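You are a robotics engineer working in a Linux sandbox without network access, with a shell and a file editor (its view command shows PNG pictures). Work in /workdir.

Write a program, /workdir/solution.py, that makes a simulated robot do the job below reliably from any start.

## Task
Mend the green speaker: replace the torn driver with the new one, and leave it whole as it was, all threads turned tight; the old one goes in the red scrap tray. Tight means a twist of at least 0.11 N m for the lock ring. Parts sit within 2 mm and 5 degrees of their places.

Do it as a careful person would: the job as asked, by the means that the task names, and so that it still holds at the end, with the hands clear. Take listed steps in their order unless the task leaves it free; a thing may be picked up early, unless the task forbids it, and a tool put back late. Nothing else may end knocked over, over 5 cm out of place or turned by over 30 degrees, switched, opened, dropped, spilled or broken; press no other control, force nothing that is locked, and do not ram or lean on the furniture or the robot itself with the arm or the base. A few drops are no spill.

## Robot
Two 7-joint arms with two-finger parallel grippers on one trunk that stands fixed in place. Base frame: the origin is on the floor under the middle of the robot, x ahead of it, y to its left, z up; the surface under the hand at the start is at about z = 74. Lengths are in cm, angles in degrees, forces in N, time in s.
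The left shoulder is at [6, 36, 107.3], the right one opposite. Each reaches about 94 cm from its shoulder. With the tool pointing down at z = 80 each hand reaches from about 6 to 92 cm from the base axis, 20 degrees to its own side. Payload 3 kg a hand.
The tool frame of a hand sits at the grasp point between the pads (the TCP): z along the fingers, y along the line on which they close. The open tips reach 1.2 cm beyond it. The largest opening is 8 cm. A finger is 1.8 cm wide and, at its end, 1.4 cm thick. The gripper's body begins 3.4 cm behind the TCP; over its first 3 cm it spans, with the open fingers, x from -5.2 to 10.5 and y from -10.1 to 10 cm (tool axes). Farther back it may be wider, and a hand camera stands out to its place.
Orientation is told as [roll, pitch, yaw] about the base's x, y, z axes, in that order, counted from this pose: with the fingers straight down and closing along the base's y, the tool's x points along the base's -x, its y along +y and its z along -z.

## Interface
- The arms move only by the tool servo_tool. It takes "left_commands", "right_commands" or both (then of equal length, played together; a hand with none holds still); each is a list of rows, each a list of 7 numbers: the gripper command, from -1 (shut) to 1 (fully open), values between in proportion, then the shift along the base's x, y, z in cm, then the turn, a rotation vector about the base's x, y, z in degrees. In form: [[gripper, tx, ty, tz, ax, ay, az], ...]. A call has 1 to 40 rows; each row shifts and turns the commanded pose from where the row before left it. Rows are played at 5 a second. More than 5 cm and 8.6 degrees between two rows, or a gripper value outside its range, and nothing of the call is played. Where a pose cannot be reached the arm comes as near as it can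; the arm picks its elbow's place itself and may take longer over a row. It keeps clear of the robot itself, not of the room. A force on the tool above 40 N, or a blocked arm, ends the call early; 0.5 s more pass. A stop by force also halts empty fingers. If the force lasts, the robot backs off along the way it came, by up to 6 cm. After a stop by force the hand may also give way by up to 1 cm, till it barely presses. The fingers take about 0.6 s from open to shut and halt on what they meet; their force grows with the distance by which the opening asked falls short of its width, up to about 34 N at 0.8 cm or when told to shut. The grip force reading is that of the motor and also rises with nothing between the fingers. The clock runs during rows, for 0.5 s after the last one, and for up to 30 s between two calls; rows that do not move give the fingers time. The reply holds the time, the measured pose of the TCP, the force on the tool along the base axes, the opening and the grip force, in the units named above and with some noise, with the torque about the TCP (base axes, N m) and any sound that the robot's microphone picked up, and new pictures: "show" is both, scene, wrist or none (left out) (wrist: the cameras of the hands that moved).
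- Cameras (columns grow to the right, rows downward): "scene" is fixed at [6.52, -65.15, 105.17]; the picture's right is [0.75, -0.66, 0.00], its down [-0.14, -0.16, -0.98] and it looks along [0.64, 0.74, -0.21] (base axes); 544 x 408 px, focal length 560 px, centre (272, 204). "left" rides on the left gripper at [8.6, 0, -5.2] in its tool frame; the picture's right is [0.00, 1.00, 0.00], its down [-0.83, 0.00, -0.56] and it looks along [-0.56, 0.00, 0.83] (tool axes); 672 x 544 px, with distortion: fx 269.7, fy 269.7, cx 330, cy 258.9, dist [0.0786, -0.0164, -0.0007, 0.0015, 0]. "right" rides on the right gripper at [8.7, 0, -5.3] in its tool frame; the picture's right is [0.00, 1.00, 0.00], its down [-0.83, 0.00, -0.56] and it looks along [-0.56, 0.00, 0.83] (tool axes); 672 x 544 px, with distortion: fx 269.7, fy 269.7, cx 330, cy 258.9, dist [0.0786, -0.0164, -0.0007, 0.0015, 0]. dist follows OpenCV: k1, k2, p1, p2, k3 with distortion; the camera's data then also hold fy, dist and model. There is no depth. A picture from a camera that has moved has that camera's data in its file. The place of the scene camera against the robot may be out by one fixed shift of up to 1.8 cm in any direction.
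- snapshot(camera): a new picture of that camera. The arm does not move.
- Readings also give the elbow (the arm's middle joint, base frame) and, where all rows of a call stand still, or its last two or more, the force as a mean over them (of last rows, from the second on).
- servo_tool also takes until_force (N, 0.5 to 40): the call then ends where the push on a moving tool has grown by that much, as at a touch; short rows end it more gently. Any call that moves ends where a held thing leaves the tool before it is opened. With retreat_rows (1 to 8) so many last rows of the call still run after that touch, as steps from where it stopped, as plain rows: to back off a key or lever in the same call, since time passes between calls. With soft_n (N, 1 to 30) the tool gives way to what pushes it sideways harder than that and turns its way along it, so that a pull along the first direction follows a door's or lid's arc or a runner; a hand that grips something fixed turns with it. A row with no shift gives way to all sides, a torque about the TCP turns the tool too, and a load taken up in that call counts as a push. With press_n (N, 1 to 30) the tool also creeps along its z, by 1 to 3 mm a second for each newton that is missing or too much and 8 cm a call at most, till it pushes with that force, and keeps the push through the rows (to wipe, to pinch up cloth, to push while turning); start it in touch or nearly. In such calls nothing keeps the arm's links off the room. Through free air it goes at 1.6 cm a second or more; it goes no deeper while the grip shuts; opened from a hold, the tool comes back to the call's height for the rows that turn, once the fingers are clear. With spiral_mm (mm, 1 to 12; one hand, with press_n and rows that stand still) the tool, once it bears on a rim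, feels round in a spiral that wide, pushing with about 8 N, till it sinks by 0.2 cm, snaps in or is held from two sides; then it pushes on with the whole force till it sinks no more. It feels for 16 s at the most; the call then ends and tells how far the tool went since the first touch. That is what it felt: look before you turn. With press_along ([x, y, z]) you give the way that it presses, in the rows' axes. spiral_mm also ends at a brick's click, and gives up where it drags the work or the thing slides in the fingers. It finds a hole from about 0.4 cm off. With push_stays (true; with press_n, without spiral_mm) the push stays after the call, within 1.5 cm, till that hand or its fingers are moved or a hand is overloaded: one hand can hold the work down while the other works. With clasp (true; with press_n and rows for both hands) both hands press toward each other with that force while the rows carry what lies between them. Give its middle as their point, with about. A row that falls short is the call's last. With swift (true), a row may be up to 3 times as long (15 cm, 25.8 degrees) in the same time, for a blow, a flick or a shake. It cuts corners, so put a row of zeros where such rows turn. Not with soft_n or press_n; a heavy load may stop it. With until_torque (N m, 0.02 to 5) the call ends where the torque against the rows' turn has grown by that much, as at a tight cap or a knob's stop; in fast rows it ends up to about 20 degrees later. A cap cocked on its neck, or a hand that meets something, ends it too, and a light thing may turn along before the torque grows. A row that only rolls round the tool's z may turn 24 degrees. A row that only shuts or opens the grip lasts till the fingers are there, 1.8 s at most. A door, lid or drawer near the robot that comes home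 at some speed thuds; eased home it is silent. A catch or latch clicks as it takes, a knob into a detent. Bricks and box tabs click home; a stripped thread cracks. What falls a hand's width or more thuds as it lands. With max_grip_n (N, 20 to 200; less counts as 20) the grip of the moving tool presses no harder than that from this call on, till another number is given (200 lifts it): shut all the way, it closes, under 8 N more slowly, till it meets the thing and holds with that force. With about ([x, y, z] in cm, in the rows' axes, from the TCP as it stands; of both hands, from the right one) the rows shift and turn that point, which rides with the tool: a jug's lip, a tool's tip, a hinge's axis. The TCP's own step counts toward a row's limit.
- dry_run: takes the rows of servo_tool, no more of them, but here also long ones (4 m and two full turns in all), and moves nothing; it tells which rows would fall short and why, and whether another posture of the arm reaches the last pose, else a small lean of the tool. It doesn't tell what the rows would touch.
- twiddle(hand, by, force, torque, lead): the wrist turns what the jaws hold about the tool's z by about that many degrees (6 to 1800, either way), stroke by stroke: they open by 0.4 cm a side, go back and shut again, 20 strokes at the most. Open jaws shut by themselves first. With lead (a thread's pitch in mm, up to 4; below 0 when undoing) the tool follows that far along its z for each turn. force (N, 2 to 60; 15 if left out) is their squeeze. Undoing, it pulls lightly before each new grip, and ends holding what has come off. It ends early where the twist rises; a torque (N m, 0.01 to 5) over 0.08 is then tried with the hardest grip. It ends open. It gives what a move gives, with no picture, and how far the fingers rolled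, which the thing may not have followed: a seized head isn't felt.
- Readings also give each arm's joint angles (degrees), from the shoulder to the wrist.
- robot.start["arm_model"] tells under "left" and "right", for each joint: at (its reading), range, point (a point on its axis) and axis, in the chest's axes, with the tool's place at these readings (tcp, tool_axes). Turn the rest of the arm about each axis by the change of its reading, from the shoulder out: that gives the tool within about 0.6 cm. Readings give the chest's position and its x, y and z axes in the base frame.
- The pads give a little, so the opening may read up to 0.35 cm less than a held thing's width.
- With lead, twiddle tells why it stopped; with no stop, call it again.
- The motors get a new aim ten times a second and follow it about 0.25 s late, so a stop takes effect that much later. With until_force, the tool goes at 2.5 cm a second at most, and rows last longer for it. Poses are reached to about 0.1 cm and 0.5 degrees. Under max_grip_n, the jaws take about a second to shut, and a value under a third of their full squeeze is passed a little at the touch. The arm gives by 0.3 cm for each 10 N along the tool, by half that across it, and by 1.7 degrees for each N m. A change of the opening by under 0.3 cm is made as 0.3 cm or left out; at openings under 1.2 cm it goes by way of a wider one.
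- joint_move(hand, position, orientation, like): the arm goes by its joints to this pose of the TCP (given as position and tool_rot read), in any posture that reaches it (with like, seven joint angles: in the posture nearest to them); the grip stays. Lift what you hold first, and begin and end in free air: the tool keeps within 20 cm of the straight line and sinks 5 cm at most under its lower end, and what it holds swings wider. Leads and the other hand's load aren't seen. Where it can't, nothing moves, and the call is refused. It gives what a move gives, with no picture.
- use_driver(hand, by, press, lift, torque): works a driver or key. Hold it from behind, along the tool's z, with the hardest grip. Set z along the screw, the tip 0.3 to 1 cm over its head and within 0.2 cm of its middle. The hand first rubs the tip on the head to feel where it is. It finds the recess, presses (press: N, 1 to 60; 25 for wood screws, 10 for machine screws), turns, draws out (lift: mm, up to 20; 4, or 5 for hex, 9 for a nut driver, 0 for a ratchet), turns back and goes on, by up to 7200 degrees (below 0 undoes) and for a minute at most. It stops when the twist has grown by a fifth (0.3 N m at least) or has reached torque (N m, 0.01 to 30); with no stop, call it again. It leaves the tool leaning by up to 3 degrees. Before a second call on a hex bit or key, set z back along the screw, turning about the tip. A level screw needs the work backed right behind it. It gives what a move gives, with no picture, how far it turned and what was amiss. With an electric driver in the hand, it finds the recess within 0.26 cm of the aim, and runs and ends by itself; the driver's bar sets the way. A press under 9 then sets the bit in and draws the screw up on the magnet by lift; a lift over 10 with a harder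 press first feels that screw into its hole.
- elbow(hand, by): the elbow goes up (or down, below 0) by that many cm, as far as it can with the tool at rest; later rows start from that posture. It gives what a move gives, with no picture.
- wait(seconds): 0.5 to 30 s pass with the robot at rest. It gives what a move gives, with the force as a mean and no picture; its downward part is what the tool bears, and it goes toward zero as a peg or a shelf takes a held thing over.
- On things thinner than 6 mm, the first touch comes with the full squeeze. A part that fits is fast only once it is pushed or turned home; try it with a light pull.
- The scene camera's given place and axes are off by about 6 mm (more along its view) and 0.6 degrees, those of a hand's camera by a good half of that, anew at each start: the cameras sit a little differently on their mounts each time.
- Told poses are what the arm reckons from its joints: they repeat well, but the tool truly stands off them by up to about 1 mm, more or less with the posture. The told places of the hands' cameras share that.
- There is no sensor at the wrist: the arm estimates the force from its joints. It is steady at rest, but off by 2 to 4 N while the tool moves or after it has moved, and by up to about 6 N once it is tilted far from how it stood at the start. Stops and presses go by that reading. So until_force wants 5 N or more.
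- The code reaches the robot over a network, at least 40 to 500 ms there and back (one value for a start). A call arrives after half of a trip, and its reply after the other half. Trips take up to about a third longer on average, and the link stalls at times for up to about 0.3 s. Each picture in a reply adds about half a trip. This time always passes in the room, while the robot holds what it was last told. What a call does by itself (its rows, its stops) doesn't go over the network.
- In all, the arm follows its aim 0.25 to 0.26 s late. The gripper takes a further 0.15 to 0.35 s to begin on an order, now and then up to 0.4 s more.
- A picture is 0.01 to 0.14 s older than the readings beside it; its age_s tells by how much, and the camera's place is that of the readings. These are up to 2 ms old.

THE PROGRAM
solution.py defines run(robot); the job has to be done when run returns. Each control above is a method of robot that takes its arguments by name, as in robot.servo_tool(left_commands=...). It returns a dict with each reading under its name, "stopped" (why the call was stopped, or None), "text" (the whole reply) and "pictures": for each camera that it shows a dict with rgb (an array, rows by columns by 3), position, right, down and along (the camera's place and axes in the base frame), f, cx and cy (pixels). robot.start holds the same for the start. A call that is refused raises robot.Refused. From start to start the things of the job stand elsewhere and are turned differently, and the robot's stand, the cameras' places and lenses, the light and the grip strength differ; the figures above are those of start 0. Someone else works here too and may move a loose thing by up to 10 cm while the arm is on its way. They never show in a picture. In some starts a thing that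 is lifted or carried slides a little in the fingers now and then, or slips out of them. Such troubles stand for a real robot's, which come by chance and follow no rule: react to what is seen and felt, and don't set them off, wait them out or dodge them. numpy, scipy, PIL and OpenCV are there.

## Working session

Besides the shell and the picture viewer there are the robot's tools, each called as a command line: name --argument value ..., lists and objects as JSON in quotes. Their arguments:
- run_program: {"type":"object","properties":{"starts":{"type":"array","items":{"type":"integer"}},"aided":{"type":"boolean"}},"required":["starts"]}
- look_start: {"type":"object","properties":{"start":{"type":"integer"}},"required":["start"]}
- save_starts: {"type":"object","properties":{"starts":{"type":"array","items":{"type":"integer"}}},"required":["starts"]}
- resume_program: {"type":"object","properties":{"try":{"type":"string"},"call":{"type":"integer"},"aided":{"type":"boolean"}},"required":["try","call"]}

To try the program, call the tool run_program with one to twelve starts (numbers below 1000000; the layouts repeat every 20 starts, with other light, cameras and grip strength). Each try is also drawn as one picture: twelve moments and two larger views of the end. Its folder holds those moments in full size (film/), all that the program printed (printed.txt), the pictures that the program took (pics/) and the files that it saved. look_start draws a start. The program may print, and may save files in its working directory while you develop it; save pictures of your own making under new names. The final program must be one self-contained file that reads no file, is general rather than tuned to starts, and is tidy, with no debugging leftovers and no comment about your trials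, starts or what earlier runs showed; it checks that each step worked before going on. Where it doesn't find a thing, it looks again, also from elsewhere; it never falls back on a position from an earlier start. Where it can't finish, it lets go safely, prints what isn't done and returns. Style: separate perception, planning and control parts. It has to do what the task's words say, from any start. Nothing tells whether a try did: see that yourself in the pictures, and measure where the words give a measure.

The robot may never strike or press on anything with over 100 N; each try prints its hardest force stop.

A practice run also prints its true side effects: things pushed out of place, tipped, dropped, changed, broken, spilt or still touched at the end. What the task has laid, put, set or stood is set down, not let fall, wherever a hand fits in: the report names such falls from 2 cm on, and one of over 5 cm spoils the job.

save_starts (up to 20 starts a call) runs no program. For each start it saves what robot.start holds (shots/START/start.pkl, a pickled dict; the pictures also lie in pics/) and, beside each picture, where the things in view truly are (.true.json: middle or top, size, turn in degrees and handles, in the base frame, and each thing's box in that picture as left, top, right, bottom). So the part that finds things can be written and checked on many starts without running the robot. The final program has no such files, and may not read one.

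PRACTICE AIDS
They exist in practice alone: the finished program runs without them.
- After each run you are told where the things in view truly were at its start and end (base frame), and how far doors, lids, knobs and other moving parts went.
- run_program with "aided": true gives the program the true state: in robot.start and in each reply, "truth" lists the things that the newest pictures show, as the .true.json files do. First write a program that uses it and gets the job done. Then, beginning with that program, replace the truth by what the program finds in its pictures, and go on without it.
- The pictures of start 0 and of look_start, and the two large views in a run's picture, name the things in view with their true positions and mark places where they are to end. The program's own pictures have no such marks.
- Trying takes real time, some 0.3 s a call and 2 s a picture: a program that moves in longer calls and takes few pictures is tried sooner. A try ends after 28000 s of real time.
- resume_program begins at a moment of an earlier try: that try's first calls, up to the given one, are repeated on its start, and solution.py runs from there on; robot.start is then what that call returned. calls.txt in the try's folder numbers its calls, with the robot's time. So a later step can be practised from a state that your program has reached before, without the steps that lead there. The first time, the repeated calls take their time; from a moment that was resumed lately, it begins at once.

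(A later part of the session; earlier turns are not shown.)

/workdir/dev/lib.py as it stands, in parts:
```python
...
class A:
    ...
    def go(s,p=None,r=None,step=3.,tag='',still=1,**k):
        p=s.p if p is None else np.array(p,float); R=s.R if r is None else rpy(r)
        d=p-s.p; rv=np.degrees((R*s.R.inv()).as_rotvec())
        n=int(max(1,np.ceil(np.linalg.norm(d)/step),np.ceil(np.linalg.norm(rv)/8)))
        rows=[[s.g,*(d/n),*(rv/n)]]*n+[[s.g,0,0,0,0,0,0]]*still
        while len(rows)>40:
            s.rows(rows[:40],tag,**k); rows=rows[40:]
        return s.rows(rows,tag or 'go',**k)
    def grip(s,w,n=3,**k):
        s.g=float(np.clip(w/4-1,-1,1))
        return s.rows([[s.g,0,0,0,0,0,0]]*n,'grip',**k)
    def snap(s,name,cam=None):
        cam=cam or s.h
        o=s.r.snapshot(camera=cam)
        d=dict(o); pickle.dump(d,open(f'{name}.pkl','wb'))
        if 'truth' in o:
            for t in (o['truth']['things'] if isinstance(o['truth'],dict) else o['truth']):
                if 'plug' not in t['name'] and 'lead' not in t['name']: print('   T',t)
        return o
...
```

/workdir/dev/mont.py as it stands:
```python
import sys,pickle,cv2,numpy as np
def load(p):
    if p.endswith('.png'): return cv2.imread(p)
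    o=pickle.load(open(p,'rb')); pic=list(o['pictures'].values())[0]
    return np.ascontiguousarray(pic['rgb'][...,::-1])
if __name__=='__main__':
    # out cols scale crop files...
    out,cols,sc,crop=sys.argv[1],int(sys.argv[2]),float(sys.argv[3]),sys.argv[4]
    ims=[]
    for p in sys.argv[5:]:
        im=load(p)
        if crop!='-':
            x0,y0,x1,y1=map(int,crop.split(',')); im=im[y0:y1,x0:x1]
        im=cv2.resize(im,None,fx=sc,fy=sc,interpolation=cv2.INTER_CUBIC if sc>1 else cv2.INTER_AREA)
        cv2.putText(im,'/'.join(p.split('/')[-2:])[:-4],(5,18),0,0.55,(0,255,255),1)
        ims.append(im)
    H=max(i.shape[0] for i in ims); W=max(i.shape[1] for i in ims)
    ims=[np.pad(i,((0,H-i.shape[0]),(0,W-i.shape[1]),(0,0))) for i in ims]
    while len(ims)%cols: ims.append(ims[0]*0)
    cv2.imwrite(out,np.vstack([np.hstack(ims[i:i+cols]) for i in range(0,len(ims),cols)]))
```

```bash
cd /workdir; grep -v '   T ' runs/003_start0/printed.txt | cut -c1-300; grep 'lock ring' runs/003_start0/printed.txt; cat runs/003_start0/calls.txt | tail -12;  R=runs/003_start0; python3 dev/mont.py view/a.png 3 1 - $R/{r79,tw0,tw1,tw2,sc}.pkl
```

```text
go t 54.0 p [64.52, -7.97, 84.01] r [0.1, 0.1, -0.2] F [-0.8, 0.5, -2.5] M [0.03, 0.03, -0.14] w 8.02 0.0 J [10.7, 36.2, 16.0, 104.1, -14.0, 41.7, 34.5] stop None
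      ["right joints allow a turn about the tool's z of: [120.0, -270.0]", 'stops so far: 1, the hardest at 58 N']
go t 56.8 p [64.53, -8.05, 79.55] r [0.1, 0.2, 0.3] F [0.0, -1.0, -1.6] M [0.15, 0.02, -0.13] w 8.02 0.0 J [11.8, 41.2, 14.5, 103.1, -15.4, 37.8, 34.8] stop None
      ["right joints allow a turn about the tool's z of: [120.0, -270.0]", 'stops so far: 1, the hardest at 58 N']
grip t 59.0 p [64.46, -7.99, 79.53] r [-0.2, 0.0, 0.3] F [-0.5, 1.0, -1.1] M [-0.1, -0.03, -0.12] w 5.59 0.1 J [12.1, 41.1, 14.3, 103.3, -15.7, 37.6, 35.2] stop None
      ["right joints allow a turn about the tool's z of: [120.0, -270.0]", 'stops so far: 1, the hardest at 58 N']
tw t 66.9 p [64.48, -7.99, 79.62] r [0.0, 0.0, 90.3] F [-0.7, 1.4, -1.4] M [0.03, -0.06, -0.22] w 6.95 0.0 J [1.3, 43.8, 26.0, 102.5, -28.0, 40.1, -47.5] stop None
      ['stops so far: 1, the hardest at 58 N', 'fingers rolled: -90.0', 'strokes: 2']
tw t 105.2 p [64.46, -7.98, 79.83] r [-0.2, 0.0, 90.2] F [-1.8, -0.7, -2.6] M [0.15, -0.17, -0.16] w 6.95 0.0 J [5.5, 42.2, 21.4, 103.1, -23.2, 38.9, -50.2] stop None
      ['stops so far: 1, the hardest at 58 N', 'fingers rolled: -360.0', 'strokes: 4']
tw t 129.0 p [64.44, -8.0, 80.58] r [0.0, -0.1, -109.6] F [0.4, 1.2, -1.3] M [-0.26, 0.1, -0.23] w 4.56 19.2 J [-15.5, 52.1, 46.3, 101.0, -48.9, 49.3, -196.4] stop it has come off its thread and is still held
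      ['stops so far: 1, the hardest at 58 N', 'fingers rolled: -340.0', 'strokes: 3', 'stopped: it has come off its thread and is still held']
   T {'name': 'lock ring', 'centre': [64.5, -8.0, 78.9], 'size': [4.6, 4.6, 1.6], 'yaw': -90.0, 'tilt': 0, 'foot_top_z': [78.1, 79.7]}
   T {'name': 'lock ring', 'centre': [64.5, -8.0, 79.0], 'size': [4.6, 4.6, 1.6], 'yaw': -1.0, 'tilt': 0, 'foot_top_z': [78.2, 79.8]}
   T {'name': 'lock ring', 'centre': [64.5, -8.0, 79.2], 'size': [4.6, 4.6, 1.6], 'yaw': -1.0, 'tilt': 0, 'foot_top_z': [78.4, 80.0]}
   T {'name': 'lock ring', 'centre': [64.5, -8.0, 79.9], 'size': [4.6, 4.6, 1.6], 'yaw': -21.0, 'tilt': 1, 'foot_top_z': [79.0, 80.7]}
   T {'name': 'lock ring', 'centre': [64.5, -8.0, 79.9], 'size': [4.6, 4.6, 1.6], 'yaw': -21.0, 'tilt': 1, 'foot_top_z': [79.0, 80.7]}
41 52.2 s snapshot
42 54.0 s servo_tool
43 56.8 s servo_tool
44 57.0 s snapshot
45 59.0 s servo_tool
46 66.9 s twiddle
47 67.2 s snapshot
48 105.2 s twiddle
49 105.4 s snapshot
50 129.0 s twiddle
51 129.2 s snapshot
52 129.5 s snapshot
```

View /workdir/view/a.png

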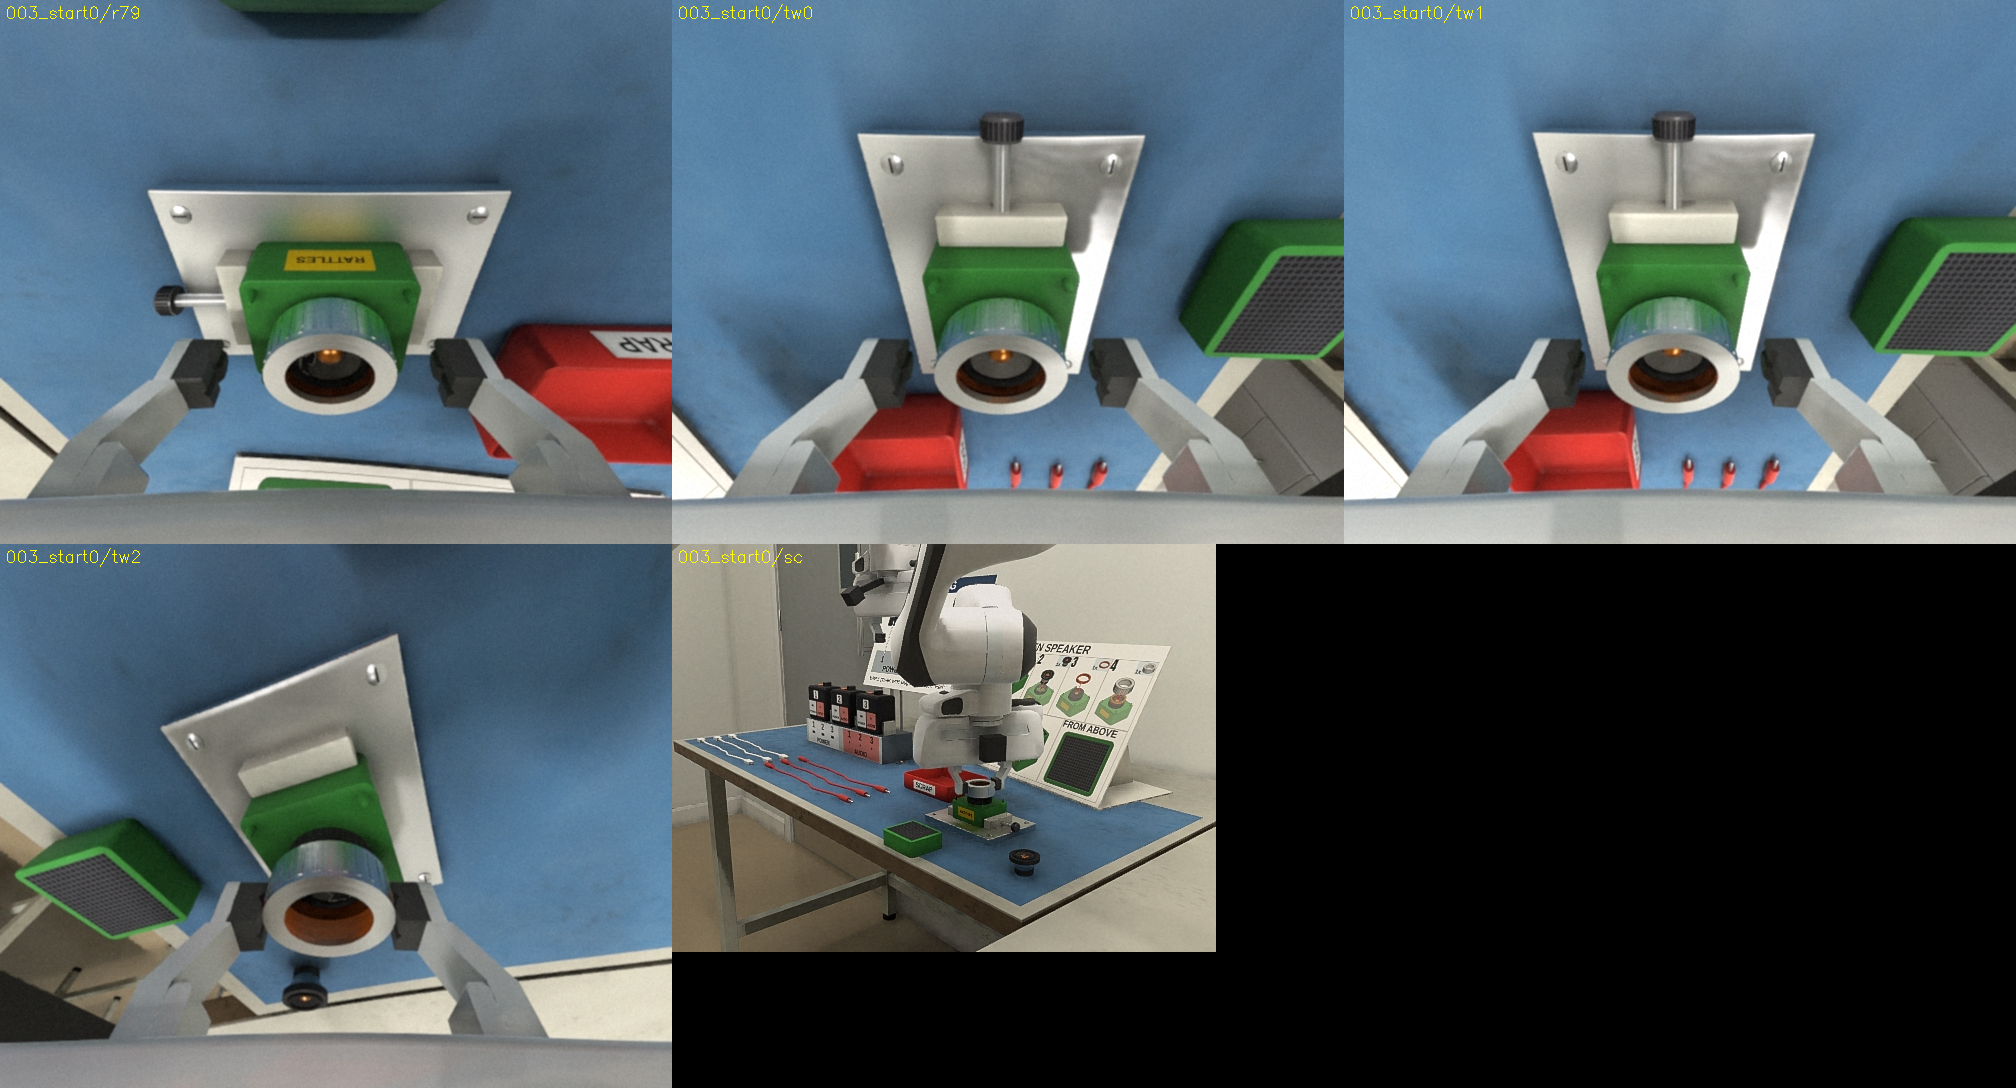

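```bash
cd /workdir; cat > dev/e3.py <<'EOF'
def run(robot):
    a=A(robot,'right'); a.g=-1
    g=np.array([64.5,-8,79])
    a.go(a.p+[0,0,4],step=1)
    a.go(None,[0,0,0]); a.snap('rheld')
    a.go([g[0]-2,g[1]-14,84])
    a.go([g[0]-2,g[1]-14,76.5],step=2)
    a.go([g[0]-2,g[1]-14,74.8],step=0.2,until_force=6); a.snap('rdown')
    a.grip(6.5)
    a.go(a.p+[0,0,5]); a.snap('rpark')
    a.go(a.p+[0,0,5])
    a.go([g[0],g[1],84]); a.snap('k84')
    a.go([g[0],g[1],81]); a.snap('k81')
    a.go([g[0]-4,g[1],82],[0,-25,0]); a.snap('k81side')
    a.go([g[0],g[1],82],[0,0,0]); 
    a.grip(5.5)
    a.go([g[0],g[1],80.25],step=0.5); a.snap('k80')
    a.grip(4.2); a.snap('kw42')
    a.grip(3.85); a.snap('kw38')
    a.grip(3.5); a.snap('kw35')
    a.go(a.p+[0,0,1],step=0.3); a.snap('kup1')
    a.go(a.p+[0,0,4],step=1); a.snap('kup5')
    a.snap('sc','scene')
EOF
cat dev/lib.py dev/e3.py > solution.py
```

```text
(no output)
```

resume_program --try "003_start0" --call 52 --aided true

```text
start 0: the program ran to its end; ended at 175 s after 33 calls; force stops 0; side effects: mend gasket is still touched; picture: runs/004_start0/film.png
truly, at the start (base frame, cm): new driver middle [56.7, -23.8, 75.3], turned 48.0 degrees; green grille middle [64.5, -8.0, 79.0], turned -90.0 degrees; scrap top [72.5, 9.0, 74.4], turned -90.0 degrees; red plug middle [63.0, 15.6, 74.5], turned -180.0 degrees; red scrap tray middle [72.5, 9.0, 75.5], turned -90.0 degrees; red plug middle [59.0, 16.0, 74.5], turned -180.0 degrees; red plug middle [55.0, 15.2, 74.5], turned -180.0 degrees; red audio lead middle [63.0, 31.0, 74.2]; red audio lead middle [59.0, 31.4, 74.2]; red audio lead middle [55.0, 30.6, 74.2]; leaflet middle [96.9, 3.0, 87.3], turned -100.0 degrees; red plug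 middle [63.0, 46.4, 74.5], turned 0.0 degrees; red plug middle [59.0, 46.8, 74.5], turned 0.0 degrees; red plug middle [55.0, 46.0, 74.5], turned 0.0 degrees
truly, at the end (base frame, cm): new driver middle [56.7, -23.8, 75.3], turned 48.0 degrees; orange gasket middle [64.5, -8.1, 82.3], turned -98.0 degrees; lock ring middle [62.7, -20.6, 74.8], turned -2.0 degrees; green grille middle [51.6, -8.0, 75.1], turned -90.0 degrees; torn driver middle [64.5, -8.0, 81.0], turned -98.0 degrees; scrap top [72.5, 9.0, 74.4], turned -90.0 degrees; red scrap tray middle [72.5, 9.0, 75.5], turned -90.0 degrees; red plug middle [63.0, 15.6, 74.5], turned -180.0 degrees; red plug middle [59.0, 16.0, 74.5], turned -180.0 degrees; red plug middle [55.0, 15.2, 74.5], turned -180.0 degrees; red audio lead middle [63.0, 31.0, 74.2]; red audio lead middle [59.0, 31.4, 74.2]; red audio lead middle [55.0, 30.6, 74.2]; leaflet middle [96.9, 3.0, 87.3], turned -100.0 degrees; red plug middle [63.0, 46.4, 74.5], turned 0.0 degrees; red plug middle [59.0, 46.8, 74.5], turned 0.0 degrees
5, 83.5] r [3.6, -2.7, -84.3] F [0.7, -0.3, -0.9] M [0.01, 0.04, 0.06] w 3.65 4.4 J [-33.6, 81.6, 80.5, 101.0, -88.0, 79.8, -208.9] stop None
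      ['right hand out of reach, approached as far as the arm can: row 3 (row 3: joint 7 at its end (1 is at the shoulder); short by 1.0 cm and 0.0 degrees)', "right joints allow a turn about the tool's z of: [330.0, 0.0]", 'stops so far: 1, the hardest at 58 N']
   T {'name': 'new driver', 'centre': [56.7, -23.8, 75.3], 'size': [3.8, 3.8, 2.6], 'yaw': 48.0, 'tilt': 0, 'foot_top_z': [74.0, 76.6]}
   T {'name': 'orange gasket', 'centre': [64.5, -8.1, 82.3], 'size': [3.8, 3.8, 0.4], 'yaw': -98.0, 'tilt': 4, 'foot_top_z': [81.9, 82.7]}
   T {'name': 'lock ring', 'centre': [62.7, -20.6, 74.8], 'size': [4.6, 4.6, 1.6], 'yaw': -2.0, 'tilt': 0, 'foot_top_z': [74.0, 75.6]}
   T {'name': 'green grille', 'centre': [51.6, -8.0, 75.1], 'size': [6.6, 5.6, 2.3], 'yaw': -90.0, 'tilt': 0, 'foot_top_z': [74.0, 76.3]}
   T {'name': 'torn driver', 'centre': [64.5, -8.0, 81.0], 'size': [3.8, 3.8, 2.6], 'yaw': -98.0, 'tilt': 4, 'foot_top_z': [79.5, 82.5]}
   T {'name': 'scrap', 'top': [72.5, 9.0, 74.4], 'size': [12.4, 9.4], 'yaw': -90.0}
   T {'name': 'red scrap tray', 'centre': [72.5, 9.0, 75.5], 'size': [13.0, 10.0, 3.0], 'yaw': -90.0, 'tilt': 0, 'foot_top_z': [74.0, 77.0]}
   T {'name': 'leaflet', 'centre': [96.9, 3.0, 87.3], 'size': [42.0, 19.3, 26.5], 'yaw': -100.0, 'tilt': 0, 'foot_top_z': [74.0, 100.5]}
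   T {'name': 'new driver', 'centre': [56.7, -23.8, 75.3], 'size': [3.8, 3.8, 2.6], 'yaw': 48.0, 'tilt': 0, 'foot_top_z': [74.0, 76.6]}
   T {'name': 'orange gasket', 'centre': [64.5, -8.1, 82.3], 'size': [3.8, 3.8, 0.4], 'yaw': -98.0, 'tilt': 4, 'foot_top_z': [81.9, 82.7]}
   T {'name': 'lock ring', 'centre': [62.7, -20.6, 74.8], 'size': [4.6, 4.6, 1.6], 'yaw': -2.0, 'tilt': 0, 'foot_top_z': [74.0, 75.6]}
   T {'name': 'green grille', 'centre': [51.6, -8.0, 75.1], 'size': [6.6, 5.6, 2.3], 'yaw': -90.0, 'tilt': 0, 'foot_top_z': [74.0, 76.3]}
   T {'name': 'torn driver', 'centre': [64.5, -8.0, 81.0], 'size': [3.8, 3.8, 2.6], 'yaw': -98.0, 'tilt': 4, 'foot_top_z': [79.5, 82.5]}
   T {'name': 'scrap', 'top': [72.5, 9.0, 74.4], 'size': [12.4, 9.4], 'yaw': -90.0}
   T {'name': 'red scrap tray', 'centre': [72.5, 9.0, 75.5], 'size': [13.0, 10.0, 3.0], 'yaw': -90.0, 'tilt': 0, 'foot_top_z': [74.0, 77.0]}
   T {'name': 'leaflet', 'centre': [96.9, 3.0, 87.3], 'size': [42.0, 19.3, 26.5], 'yaw': -100.0, 'tilt': 0, 'foot_top_z': [74.0, 100.5]}
```

```bash
cd /workdir; R=runs/004_start0; grep -v '   T \|right joints' $R/printed.txt | cut -c1-130; grep 'gasket' $R/printed.txt;  python3 dev/mont.py view/a.png 4 2 205,170,455,450 $R/{rheld,rdown,rpark,k84,k81,k81side,k80,kw42,kw38,kw35,kup1,kup5}.pkl
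```

```text
go t 131.4 p [64.39, -8.01, 84.5] r [0.0, -0.1, -109.7] F [0.4, 0.7, -2.6] M [0.02, 0.09, 0.0] w 4.52 33.3 J [-17.6, 48.3, 49.3, 1
go t 133.5 p [64.27, -7.99, 84.61] r [0.2, 0.1, -87.0] F [-1.1, -0.5, -2.4] M [0.11, 0.03, -0.26] w 4.52 33.3 J [-34.6, 98.5, 93.6
go t 134.9 p [63.93, -10.17, 84.45] r [0.1, 0.1, -87.0] F [0.6, 1.3, -1.6] M [-0.08, 0.05, -0.02] w 4.52 32.8 J [-38.2, 89.4, 87.0
go t 135.8 p [63.8, -10.72, 84.11] r [0.1, 0.1, -87.0] F [0.2, 1.2, -1.1] M [-0.1, 0.24, -0.03] w 4.52 33.0 J [-38.9, 87.8, 85.5, 
 t 144.5 p [63.25, -16.16, 79.93] r [0.9, -0.5, -88.9] F [0.2, 0.0, -2.0] M [0.03, 0.25, -0.01] w 4.52 33.4 J [-45.8, 84.6, 78.7, 
go t 152.2 p [62.74, -20.69, 76.35] r [1.5, -0.6, -90.8] F [-1.8, 2.6, -1.6] M [-0.23, -0.08, -0.17] w 4.52 33.2 J [-50.0, 81.2, 7
grip t 154.1 p [62.74, -20.7, 76.36] r [1.9, -1.0, -90.9] F [-1.3, 1.0, -0.4] M [-0.07, -0.07, -0.21] w 6.54 0.0 J [-49.9, 81.0, 7
go t 155.0 p [62.72, -20.71, 78.01] r [1.9, -1.0, -90.9] F [-0.8, 0.4, -0.9] M [0.04, -0.06, -0.13] w 6.54 0.1 J [-50.5, 79.6, 73.
go t 156.5 p [62.77, -20.92, 81.47] r [1.9, -0.9, -91.4] F [2.3, 0.7, 0.3] M [0.05, 0.41, -0.08] w 6.54 0.0 J [-52.6, 80.0, 78.4, 
go t 158.4 p [64.59, -7.94, 83.99] r [2.0, -0.6, -91.5] F [-1.6, 0.7, 0.4] M [0.04, -0.1, 0.0] w 6.54 0.0 J [-33.5, 80.7, 80.2, 99
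go t 159.9 p [64.52, -8.02, 81.06] r [2.1, -0.6, -91.5] F [0.3, -0.3, -0.2] M [0.1, 0.12, -0.01] w 6.54 0.2 J [-32.8, 81.9, 77.4, 
go t 161.3 p [64.13, -8.04, 81.1] r [3.3, -2.4, -84.2] F [0.5, 0.1, -0.3] M [0.06, 0.06, -0.08] w 6.54 0.1 J [-33.1, 81.7, 77.5, 1
go t 162.5 p [64.13, -8.04, 81.09] r [3.3, -2.4, -84.3] F [0.4, 0.1, -0.3] M [0.05, 0.05, -0.07] w 6.54 0.1 J [-33.1, 81.7, 77.5, 
grip t 164.2 p [64.13, -8.04, 81.09] r [3.3, -2.4, -84.3] F [0.4, 0.1, -0.3] M [0.04, 0.05, -0.08] w 5.55 0.0 J [-33.1, 81.7, 77.5
go t 165.6 p [64.41, -8.01, 80.45] r [3.5, -2.7, -84.3] F [0.3, 2.0, -0.2] M [-0.13, -0.03, -0.14] w 5.55 0.1 J [-33.1, 85.2, 79.2
grip t 167.6 p [64.4, -8.0, 80.45] r [3.5, -2.7, -84.3] F [0.4, 2.0, -0.2] M [-0.13, -0.02, -0.14] w 4.26 0.0 J [-33.1, 85.1, 79.2
grip t 169.2 p [64.4, -8.0, 80.45] r [3.5, -2.7, -84.3] F [0.4, 2.0, -0.1] M [-0.14, -0.02, -0.14] w 3.84 0.1 J [-33.1, 85.1, 79.2
grip t 170.8 p [64.39, -7.96, 80.47] r [3.5, -2.7, -84.2] F [1.1, 3.1, 0.6] M [-0.11, 0.01, -0.13] w 3.65 3.9 J [-33.1, 85.1, 79.2
go t 172.9 p [64.36, -8.01, 81.45] r [3.6, -2.7, -84.3] F [0.9, -1.2, -1.9] M [0.22, 0.2, -0.05] w 3.65 3.9 J [-33.2, 83.3, 79.1, 
go t 174.5 p [64.37, -8.05, 83.5] r [3.6, -2.7, -84.3] F [0.7, -0.3, -0.9] M [0.01, 0.04, 0.06] w 3.65 4.4 J [-33.6, 81.6, 80.5, 1
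   T {'name': 'orange gasket', 'centre': [64.5, -8.0, 79.2], 'size': [3.8, 3.8, 0.4], 'yaw': -90.0, 'tilt': 0, 'foot_top_z': [79.0, 79.4]}
   T {'name': 'orange gasket', 'centre': [64.5, -8.0, 79.2], 'size': [3.8, 3.8, 0.4], 'yaw': -90.0, 'tilt': 0, 'foot_top_z': [79.0, 79.4]}
   T {'name': 'orange gasket', 'centre': [64.5, -8.0, 79.2], 'size': [3.8, 3.8, 0.4], 'yaw': -90.0, 'tilt': 0, 'foot_top_z': [79.0, 79.4]}
   T {'name': 'orange gasket', 'centre': [64.5, -8.0, 79.2], 'size': [3.8, 3.8, 0.4], 'yaw': -90.0, 'tilt': 0, 'foot_top_z': [79.0, 79.4]}
   T {'name': 'orange gasket', 'centre': [64.5, -8.0, 79.2], 'size': [3.8, 3.8, 0.4], 'yaw': -90.0, 'tilt': 0, 'foot_top_z': [79.0, 79.4]}
   T {'name': 'orange gasket', 'centre': [64.5, -8.0, 79.2], 'size': [3.8, 3.8, 0.4], 'yaw': -90.0, 'tilt': 0, 'foot_top_z': [79.0, 79.4]}
   T {'name': 'orange gasket', 'centre': [64.5, -8.0, 79.2], 'size': [3.8, 3.8, 0.4], 'yaw': -90.0, 'tilt': 0, 'foot_top_z': [79.0, 79.4]}
   T {'name': 'orange gasket', 'centre': [64.5, -8.0, 79.2], 'size': [3.8, 3.8, 0.4], 'yaw': -90.0, 'tilt': 0, 'foot_top_z': [79.0, 79.4]}
   T {'name': 'orange gasket', 'centre': [64.5, -8.0, 79.2], 'size': [3.8, 3.8, 0.4], 'yaw': -90.0, 'tilt': 0, 'foot_top_z': [79.0, 79.4]}
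   T {'name': 'orange gasket', 'centre': [64.5, -8.1, 79.3], 'size': [3.8, 3.8, 0.4], 'yaw': -98.0, 'tilt': 3, 'foot_top_z': [79.0, 79.6]}
   T {'name': 'orange gasket', 'centre': [64.5, -8.1, 80.3], 'size': [3.8, 3.8, 0.4], 'yaw': -98.0, 'tilt': 4, 'foot_top_z': [79.9, 80.7]}
   T {'name': 'orange gasket', 'centre': [64.5, -8.1, 82.3], 'size': [3.8, 3.8, 0.4], 'yaw': -98.0, 'tilt': 4, 'foot_top_z': [81.9, 82.7]}
   T {'name': 'orange gasket', 'centre': [64.5, -8.1, 82.3], 'size': [3.8, 3.8, 0.4], 'yaw': -98.0, 'tilt': 4, 'foot_top_z': [81.9, 82.7]}
```

View /workdir/view/a.png

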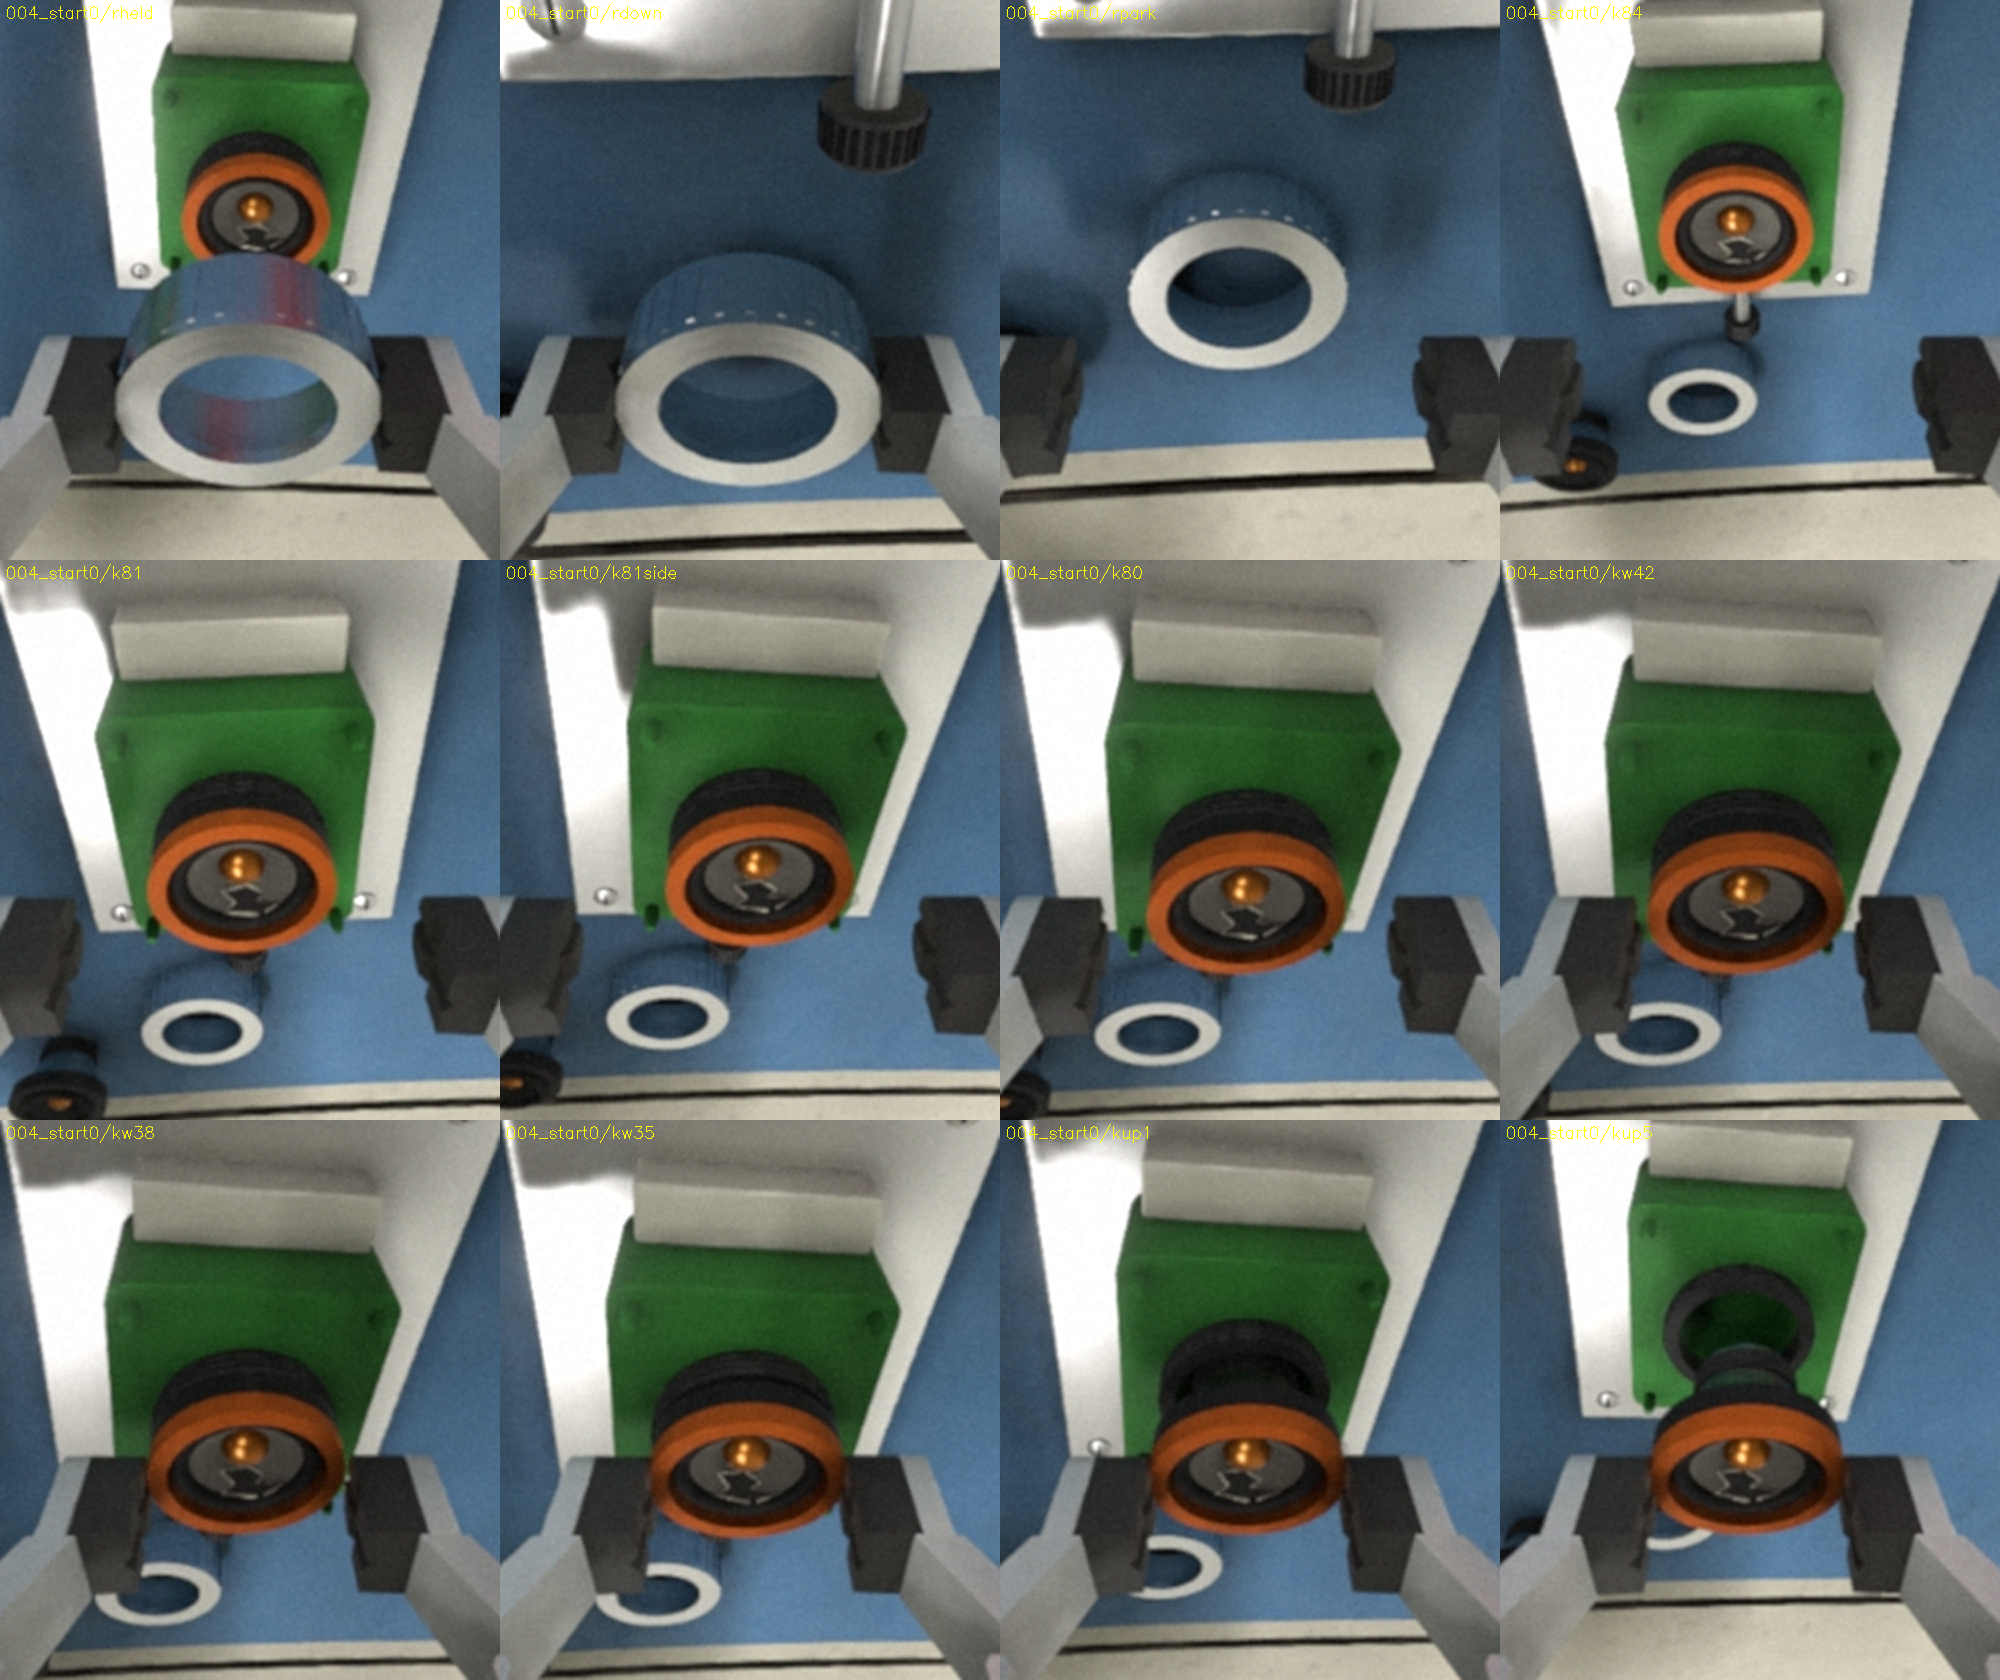

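```bash
cd /workdir; grep -h -o "'stopped in row[^']*'\|\"stopped in row[^\"]*\"" runs/00*/printed.txt | sort -u | head; cat > dev/lib.py <<'EOF'
import numpy as np, cv2, pickle
from scipy.spatial.transform import Rotation as Rot
R0=np.diag([-1.,1,-1])
def rpy(r): return Rot.from_euler('xyz',r,degrees=True)
class A:
    def __init__(s,robot,hand):
        s.r=robot; s.h=hand; s.g=1.0
        s.sync(robot.start)
    def show(s,o,tag=''):
        h=s.h
        print(tag,'t',o['time'],'p',o[h+'_position'],'r',np.round(s.e,1).tolist(),'F',o[h+'_force'],'M',o[h+'_moment'],'w',o[h+'_grip_width'],o[h+'_gripper_force'])
        ex=[l for l in o['text'].split('\n') if not l.startswith(('left_','right_','time','chest','stops so','right joints','left joints'))]
        if ex: print('     ',ex)
    def sync(s,o):
        s.last=o
        s.p=np.array(o[s.h+'_position'],float); e=np.array(o[s.h+'_tool_rot'],float)
        J=o[s.h+'_joint angles']
        guess=(25-J[6]) if s.h=='right' else (J[6]-25)
        e[2]+=360*np.round((guess-e[2])/360); s.e=e
    def rows(s,rows,tag='',**k):
        o=s.r.servo_tool(**{s.h+'_commands':[list(map(float,r)) for r in rows]},**k)
        s.sync(o); s.show(o,tag); return o
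    def go(s,p=None,r=None,step=3.,tag='',still=1,**k):
        p=s.p if p is None else np.array(p,float); e=s.e if r is None else np.array(r,float)
        d=p-s.p
        n=int(max(1,np.ceil(np.linalg.norm(d)/step),np.ceil(np.linalg.norm(e-s.e)/8)))
        Rs=[rpy(s.e+(e-s.e)*i/n) for i in range(n+1)]
        rows=[[s.g,*(d/n),*np.degrees((Rs[i+1]*Rs[i].inv()).as_rotvec())] for i in range(n)]+[[s.g,0,0,0,0,0,0]]*still
        while len(rows)>40:
            o=s.rows(rows[:40],tag,**k); rows=rows[40:]
            if o['stopped']: return o
        return s.rows(rows,tag or 'go',**k)
    def grip(s,w,n=3,**k):
        s.g=float(np.clip(w/4-1,-1,1))
        return s.rows([[s.g,0,0,0,0,0,0]]*n,'grip',**k)
    def snap(s,name,cam=None,show=('gasket','driver','lock','grille')):
        cam=cam or s.h
        o=s.r.snapshot(camera=cam)
        d=dict(o); pickle.dump(d,open(f'{name}.pkl','wb'))
        if 'truth' in o:
            print('   T',name,'; '.join(f"{t['name']} {t['centre']} y{t['yaw']} t{t['tilt']} z{t['foot_top_z']} {t['size'] if 'gask' in t['name'] else ''}" for t in o['truth'] if any(k in t['name'] for k in show)))
        return o
def truth(o,name):
    for t in o['truth']:
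        if t['name']==name: return t
EOF
cat > dev/e3.py <<'EOF'
def run(robot):
    a=A(robot,'right'); a.g=-1
    l=A(robot,'left')
    g=np.array([64.5,-8,79])
    a.go(a.p+[0,0,4],step=1)
    a.go(None,[0,0,0]); a.snap('rheld')
    a.go([g[0]+4,g[1]-16,84])
    a.go([g[0]+4,g[1]-16,76.5],step=2)
    a.go([g[0]+4,g[1]-16,74.8],step=0.2,until_force=6); a.snap('rdown')
    a.grip(6.5)
    a.go(a.p+[0,0,10])
    a.go([g[0],g[1],84]); a.snap('k84')
    a.go([g[0]-4,g[1],82],[0,-25,0]); a.snap('k81side')
    a.go([g[0]-5,g[1],81.5],[0,-35,0]); a.snap('k81side2')
    a.go([g[0],g[1],82],[0,0,0]); 
    a.grip(5.5)
    a.go([g[0],g[1],80.4],step=0.5); a.snap('k80')
EOF
cat dev/lib.py dev/e3.py > solution.py
```

```text
"stopped in row 24 (right hand): the force on the tool changed by as much as was asked; the commanded pose now lies on the row's line, as far along as the tool got"
'stopped in row 14 (left hand): the force on the tool passed its limit at 58 N (the readings are from after the stop) (hand on the other arm); the commanded pose is now the measured one'
```

resume_program --try "003_start0" --call 52 --aided true

```text
start 0: the program ran to its end; ended at 161 s after 19 calls; force stops 0; side effects: none; picture: runs/005_start0/film.png
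truly, at the start (base frame, cm): new driver middle [56.7, -23.8, 75.3], turned 48.0 degrees; green grille middle [64.5, -8.0, 79.0], turned -90.0 degrees; scrap top [72.5, 9.0, 74.4], turned -90.0 degrees; red plug middle [63.0, 15.6, 74.5], turned -180.0 degrees; red scrap tray middle [72.5, 9.0, 75.5], turned -90.0 degrees; red plug middle [59.0, 16.0, 74.5], turned -180.0 degrees; red plug middle [55.0, 15.2, 74.5], turned -180.0 degrees; red audio lead middle [63.0, 31.0, 74.2]; red audio lead middle [59.0, 31.4, 74.2]; red audio lead middle [55.0, 30.6, 74.2]; leaflet middle [96.9, 3.0, 87.3], turned -100.0 degrees; red plug middle [63.0, 46.4, 74.5], turned 0.0 degrees; red plug middle [59.0, 46.8, 74.5], turned 0.0 degrees; red plug middle [55.0, 46.0, 74.5], turned 0.0 degrees
truly, at the end (base frame, cm): new driver middle [56.7, -23.8, 75.3], turned 48.0 degrees; orange gasket middle [64.5, -8.0, 79.2], turned -90.0 degrees; lock ring middle [68.6, -24.0, 74.8], turned 89.0 degrees; green grille middle [51.6, -8.0, 75.1], turned -90.0 degrees; torn driver middle [64.5, -8.0, 77.9], turned -90.0 degrees; scrap top [72.5, 9.0, 74.4], turned -90.0 degrees; red scrap tray middle [72.5, 9.0, 75.5], turned -90.0 degrees; red plug middle [63.0, 15.6, 74.5], turned -180.0 degrees; red plug middle [59.0, 16.0, 74.5], turned -180.0 degrees; red plug middle [55.0, 15.2, 74.5], turned -180.0 degrees; red audio lead middle [63.0, 31.0, 74.2]; red audio lead middle [59.0, 31.4, 74.2]; red audio lead middle [55.0, 30.6, 74.2]; leaflet middle [96.9, 3.0, 87.3], turned -100.0 degrees; red plug middle [63.0, 46.4, 74.5], turned 0.0 degrees; red plug middle [59.0, 46.8, 74.5], turned 0.0 degrees
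sked; the commanded pose now lies on the row's line, as far along as the tool got"]
   T rdown new driver [56.7, -23.8, 75.3] y48.0 t0 z[74.0, 76.6] ; orange gasket [64.5, -8.0, 79.2] y-90.0 t0 z[79.0, 79.4] [3.8, 3.8, 0.4]; lock ring [68.6, -24.0, 74.8] y89.0 t0 z[74.0, 75.6] ; green grille [51.6, -8.0, 75.1] y-90.0 t0 z[74.0, 76.3] ; torn driver [64.5, -8.0, 77.9] y-90.0 t0 z[76.6, 79.2] 
grip t 147.3 p [68.55, -23.98, 75.54] r [-0.1, 0.1, -0.1] F [0.9, 0.4, -0.7] M [-0.05, 0.23, -0.05] w 6.54 0.1
go t 149.0 p [68.51, -23.93, 85.53] r [-0.1, 0.1, -0.1] F [-0.1, -1.1, -0.9] M [0.28, 0.06, -0.07] w 6.54 0.1
go t 151.1 p [64.48, -8.0, 83.95] r [-0.1, 0.1, -0.1] F [0.9, -0.5, -0.2] M [0.07, 0.18, -0.02] w 6.54 0.2
   T k84 new driver [56.7, -23.8, 75.3] y48.0 t0 z[74.0, 76.6] ; orange gasket [64.5, -8.0, 79.2] y-90.0 t0 z[79.0, 79.4] [3.8, 3.8, 0.4]; lock ring [68.6, -24.0, 74.8] y89.0 t0 z[74.0, 75.6] ; green grille [51.6, -8.0, 75.1] y-90.0 t0 z[74.0, 76.3] ; torn driver [64.5, -8.0, 77.9] y-90.0 t0 z[76.6, 79.2] 
go t 153.2 p [60.49, -8.04, 82.01] r [-0.1, -25.3, 0.2] F [1.0, -0.7, -0.1] M [-0.05, 0.06, -0.2] w 6.54 0.0
   T k81side new driver [56.7, -23.8, 75.3] y48.0 t0 z[74.0, 76.6] ; orange gasket [64.5, -8.0, 79.2] y-90.0 t0 z[79.0, 79.4] [3.8, 3.8, 0.4]; lock ring [68.6, -24.0, 74.8] y89.0 t0 z[74.0, 75.6] ; green grille [51.6, -8.0, 75.1] y-90.0 t0 z[74.0, 76.3] ; torn driver [64.5, -8.0, 77.9] y-90.0 t0 z[76.6, 79.2] 
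go t 154.8 p [59.48, -7.99, 81.43] r [0.3, -34.9, 0.0] F [1.1, 1.0, 1.4] M [-0.1, 0.21, -0.29] w 6.54 0.1
   T k81side2 new driver [56.7, -23.8, 75.3] y48.0 t0 z[74.0, 76.6] ; orange gasket [64.5, -8.0, 79.2] y-90.0 t0 z[79.0, 79.4] [3.8, 3.8, 0.4]; lock ring [68.6, -24.0, 74.8] y89.0 t0 z[74.0, 75.6] ; green grille [51.6, -8.0, 75.1] y-90.0 t0 z[74.0, 76.3] ; torn driver [64.5, -8.0, 77.9] y-90.0 t0 z[76.6, 79.2] 
go t 157.0 p [64.46, -8.04, 82.0] r [-0.3, 0.1, 0.0] F [-1.8, -1.0, -0.5] M [0.04, -0.3, 0.02] w 6.54 0.1
grip t 158.7 p [64.45, -8.03, 81.99] r [-0.4, 0.0, 0.0] F [-1.8, -1.0, -0.4] M [0.02, -0.29, 0.03] w 5.55 0.0
go t 160.5 p [64.5, -7.96, 80.41] r [-0.4, 0.0, 0.0] F [-0.2, -0.1, 0.7] M [0.03, 0.26, -0.16] w 5.55 0.0
   T k80 new driver [56.7, -23.8, 75.3] y48.0 t0 z[74.0, 76.6] ; orange gasket [64.5, -8.0, 79.2] y-90.0 t0 z[79.0, 79.4] [3.8, 3.8, 0.4]; lock ring [68.6, -24.0, 74.8] y89.0 t0 z[74.0, 75.6] ; green grille [51.6, -8.0, 75.1] y-90.0 t0 z[74.0, 76.3] ; torn driver [64.5, -8.0, 77.9] y-90.0 t0 z[76.6, 79.2]
```

```bash
cd /workdir; R=runs/005_start0; grep -v '   T ' $R/printed.txt | cut -c1-230; tail -1 $R/calls.txt; python3 dev/mont.py view/a.png 2 4 225,170,435,420 $R/{k84,k81side,k81side2,k80}.pkl
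```

```text
go t 131.3 p [64.43, -8.04, 84.56] r [0.0, 0.0, 250.4] F [-0.3, 1.1, -2.0] M [-0.02, 0.04, 0.04] w 4.52 33.3
go t 138.7 p [64.4, -7.99, 84.57] r [-0.2, 0.1, 0.2] F [-0.2, 2.4, -1.0] M [-0.12, -0.1, 0.03] w 4.52 33.1
go t 141.1 p [68.51, -24.06, 84.01] r [-0.1, 0.1, -0.1] F [-0.1, -2.1, -1.6] M [0.28, -0.17, -0.11] w 4.52 34.0
go t 142.8 p [68.51, -24.05, 76.47] r [-0.1, 0.1, -0.1] F [-0.4, 0.7, 0.5] M [0.0, 0.28, 0.03] w 4.52 33.2
go t 145.2 p [68.55, -23.98, 75.54] r [-0.1, 0.1, -0.1] F [0.8, 0.2, -0.5] M [-0.05, 0.24, -0.05] w 4.52 32.9
      ["stopped in row 8 (right hand): the force on the tool changed by as much as was asked; the commanded pose now lies on the row's line, as far along as the tool got"]
grip t 147.3 p [68.55, -23.98, 75.54] r [-0.1, 0.1, -0.1] F [0.9, 0.4, -0.7] M [-0.05, 0.23, -0.05] w 6.54 0.1
go t 149.0 p [68.51, -23.93, 85.53] r [-0.1, 0.1, -0.1] F [-0.1, -1.1, -0.9] M [0.28, 0.06, -0.07] w 6.54 0.1
go t 151.1 p [64.48, -8.0, 83.95] r [-0.1, 0.1, -0.1] F [0.9, -0.5, -0.2] M [0.07, 0.18, -0.02] w 6.54 0.2
go t 153.2 p [60.49, -8.04, 82.01] r [-0.1, -25.3, 0.2] F [1.0, -0.7, -0.1] M [-0.05, 0.06, -0.2] w 6.54 0.0
go t 154.8 p [59.48, -7.99, 81.43] r [0.3, -34.9, 0.0] F [1.1, 1.0, 1.4] M [-0.1, 0.21, -0.29] w 6.54 0.1
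go t 157.0 p [64.46, -8.04, 82.0] r [-0.3, 0.1, 0.0] F [-1.8, -1.0, -0.5] M [0.04, -0.3, 0.02] w 6.54 0.1
grip t 158.7 p [64.45, -8.03, 81.99] r [-0.4, 0.0, 0.0] F [-1.8, -1.0, -0.4] M [0.02, -0.29, 0.03] w 5.55 0.0
go t 160.5 p [64.5, -7.96, 80.41] r [-0.4, 0.0, 0.0] F [-0.2, -0.1, 0.7] M [0.03, 0.26, -0.16] w 5.55 0.0
71 160.7 s snapshot
```

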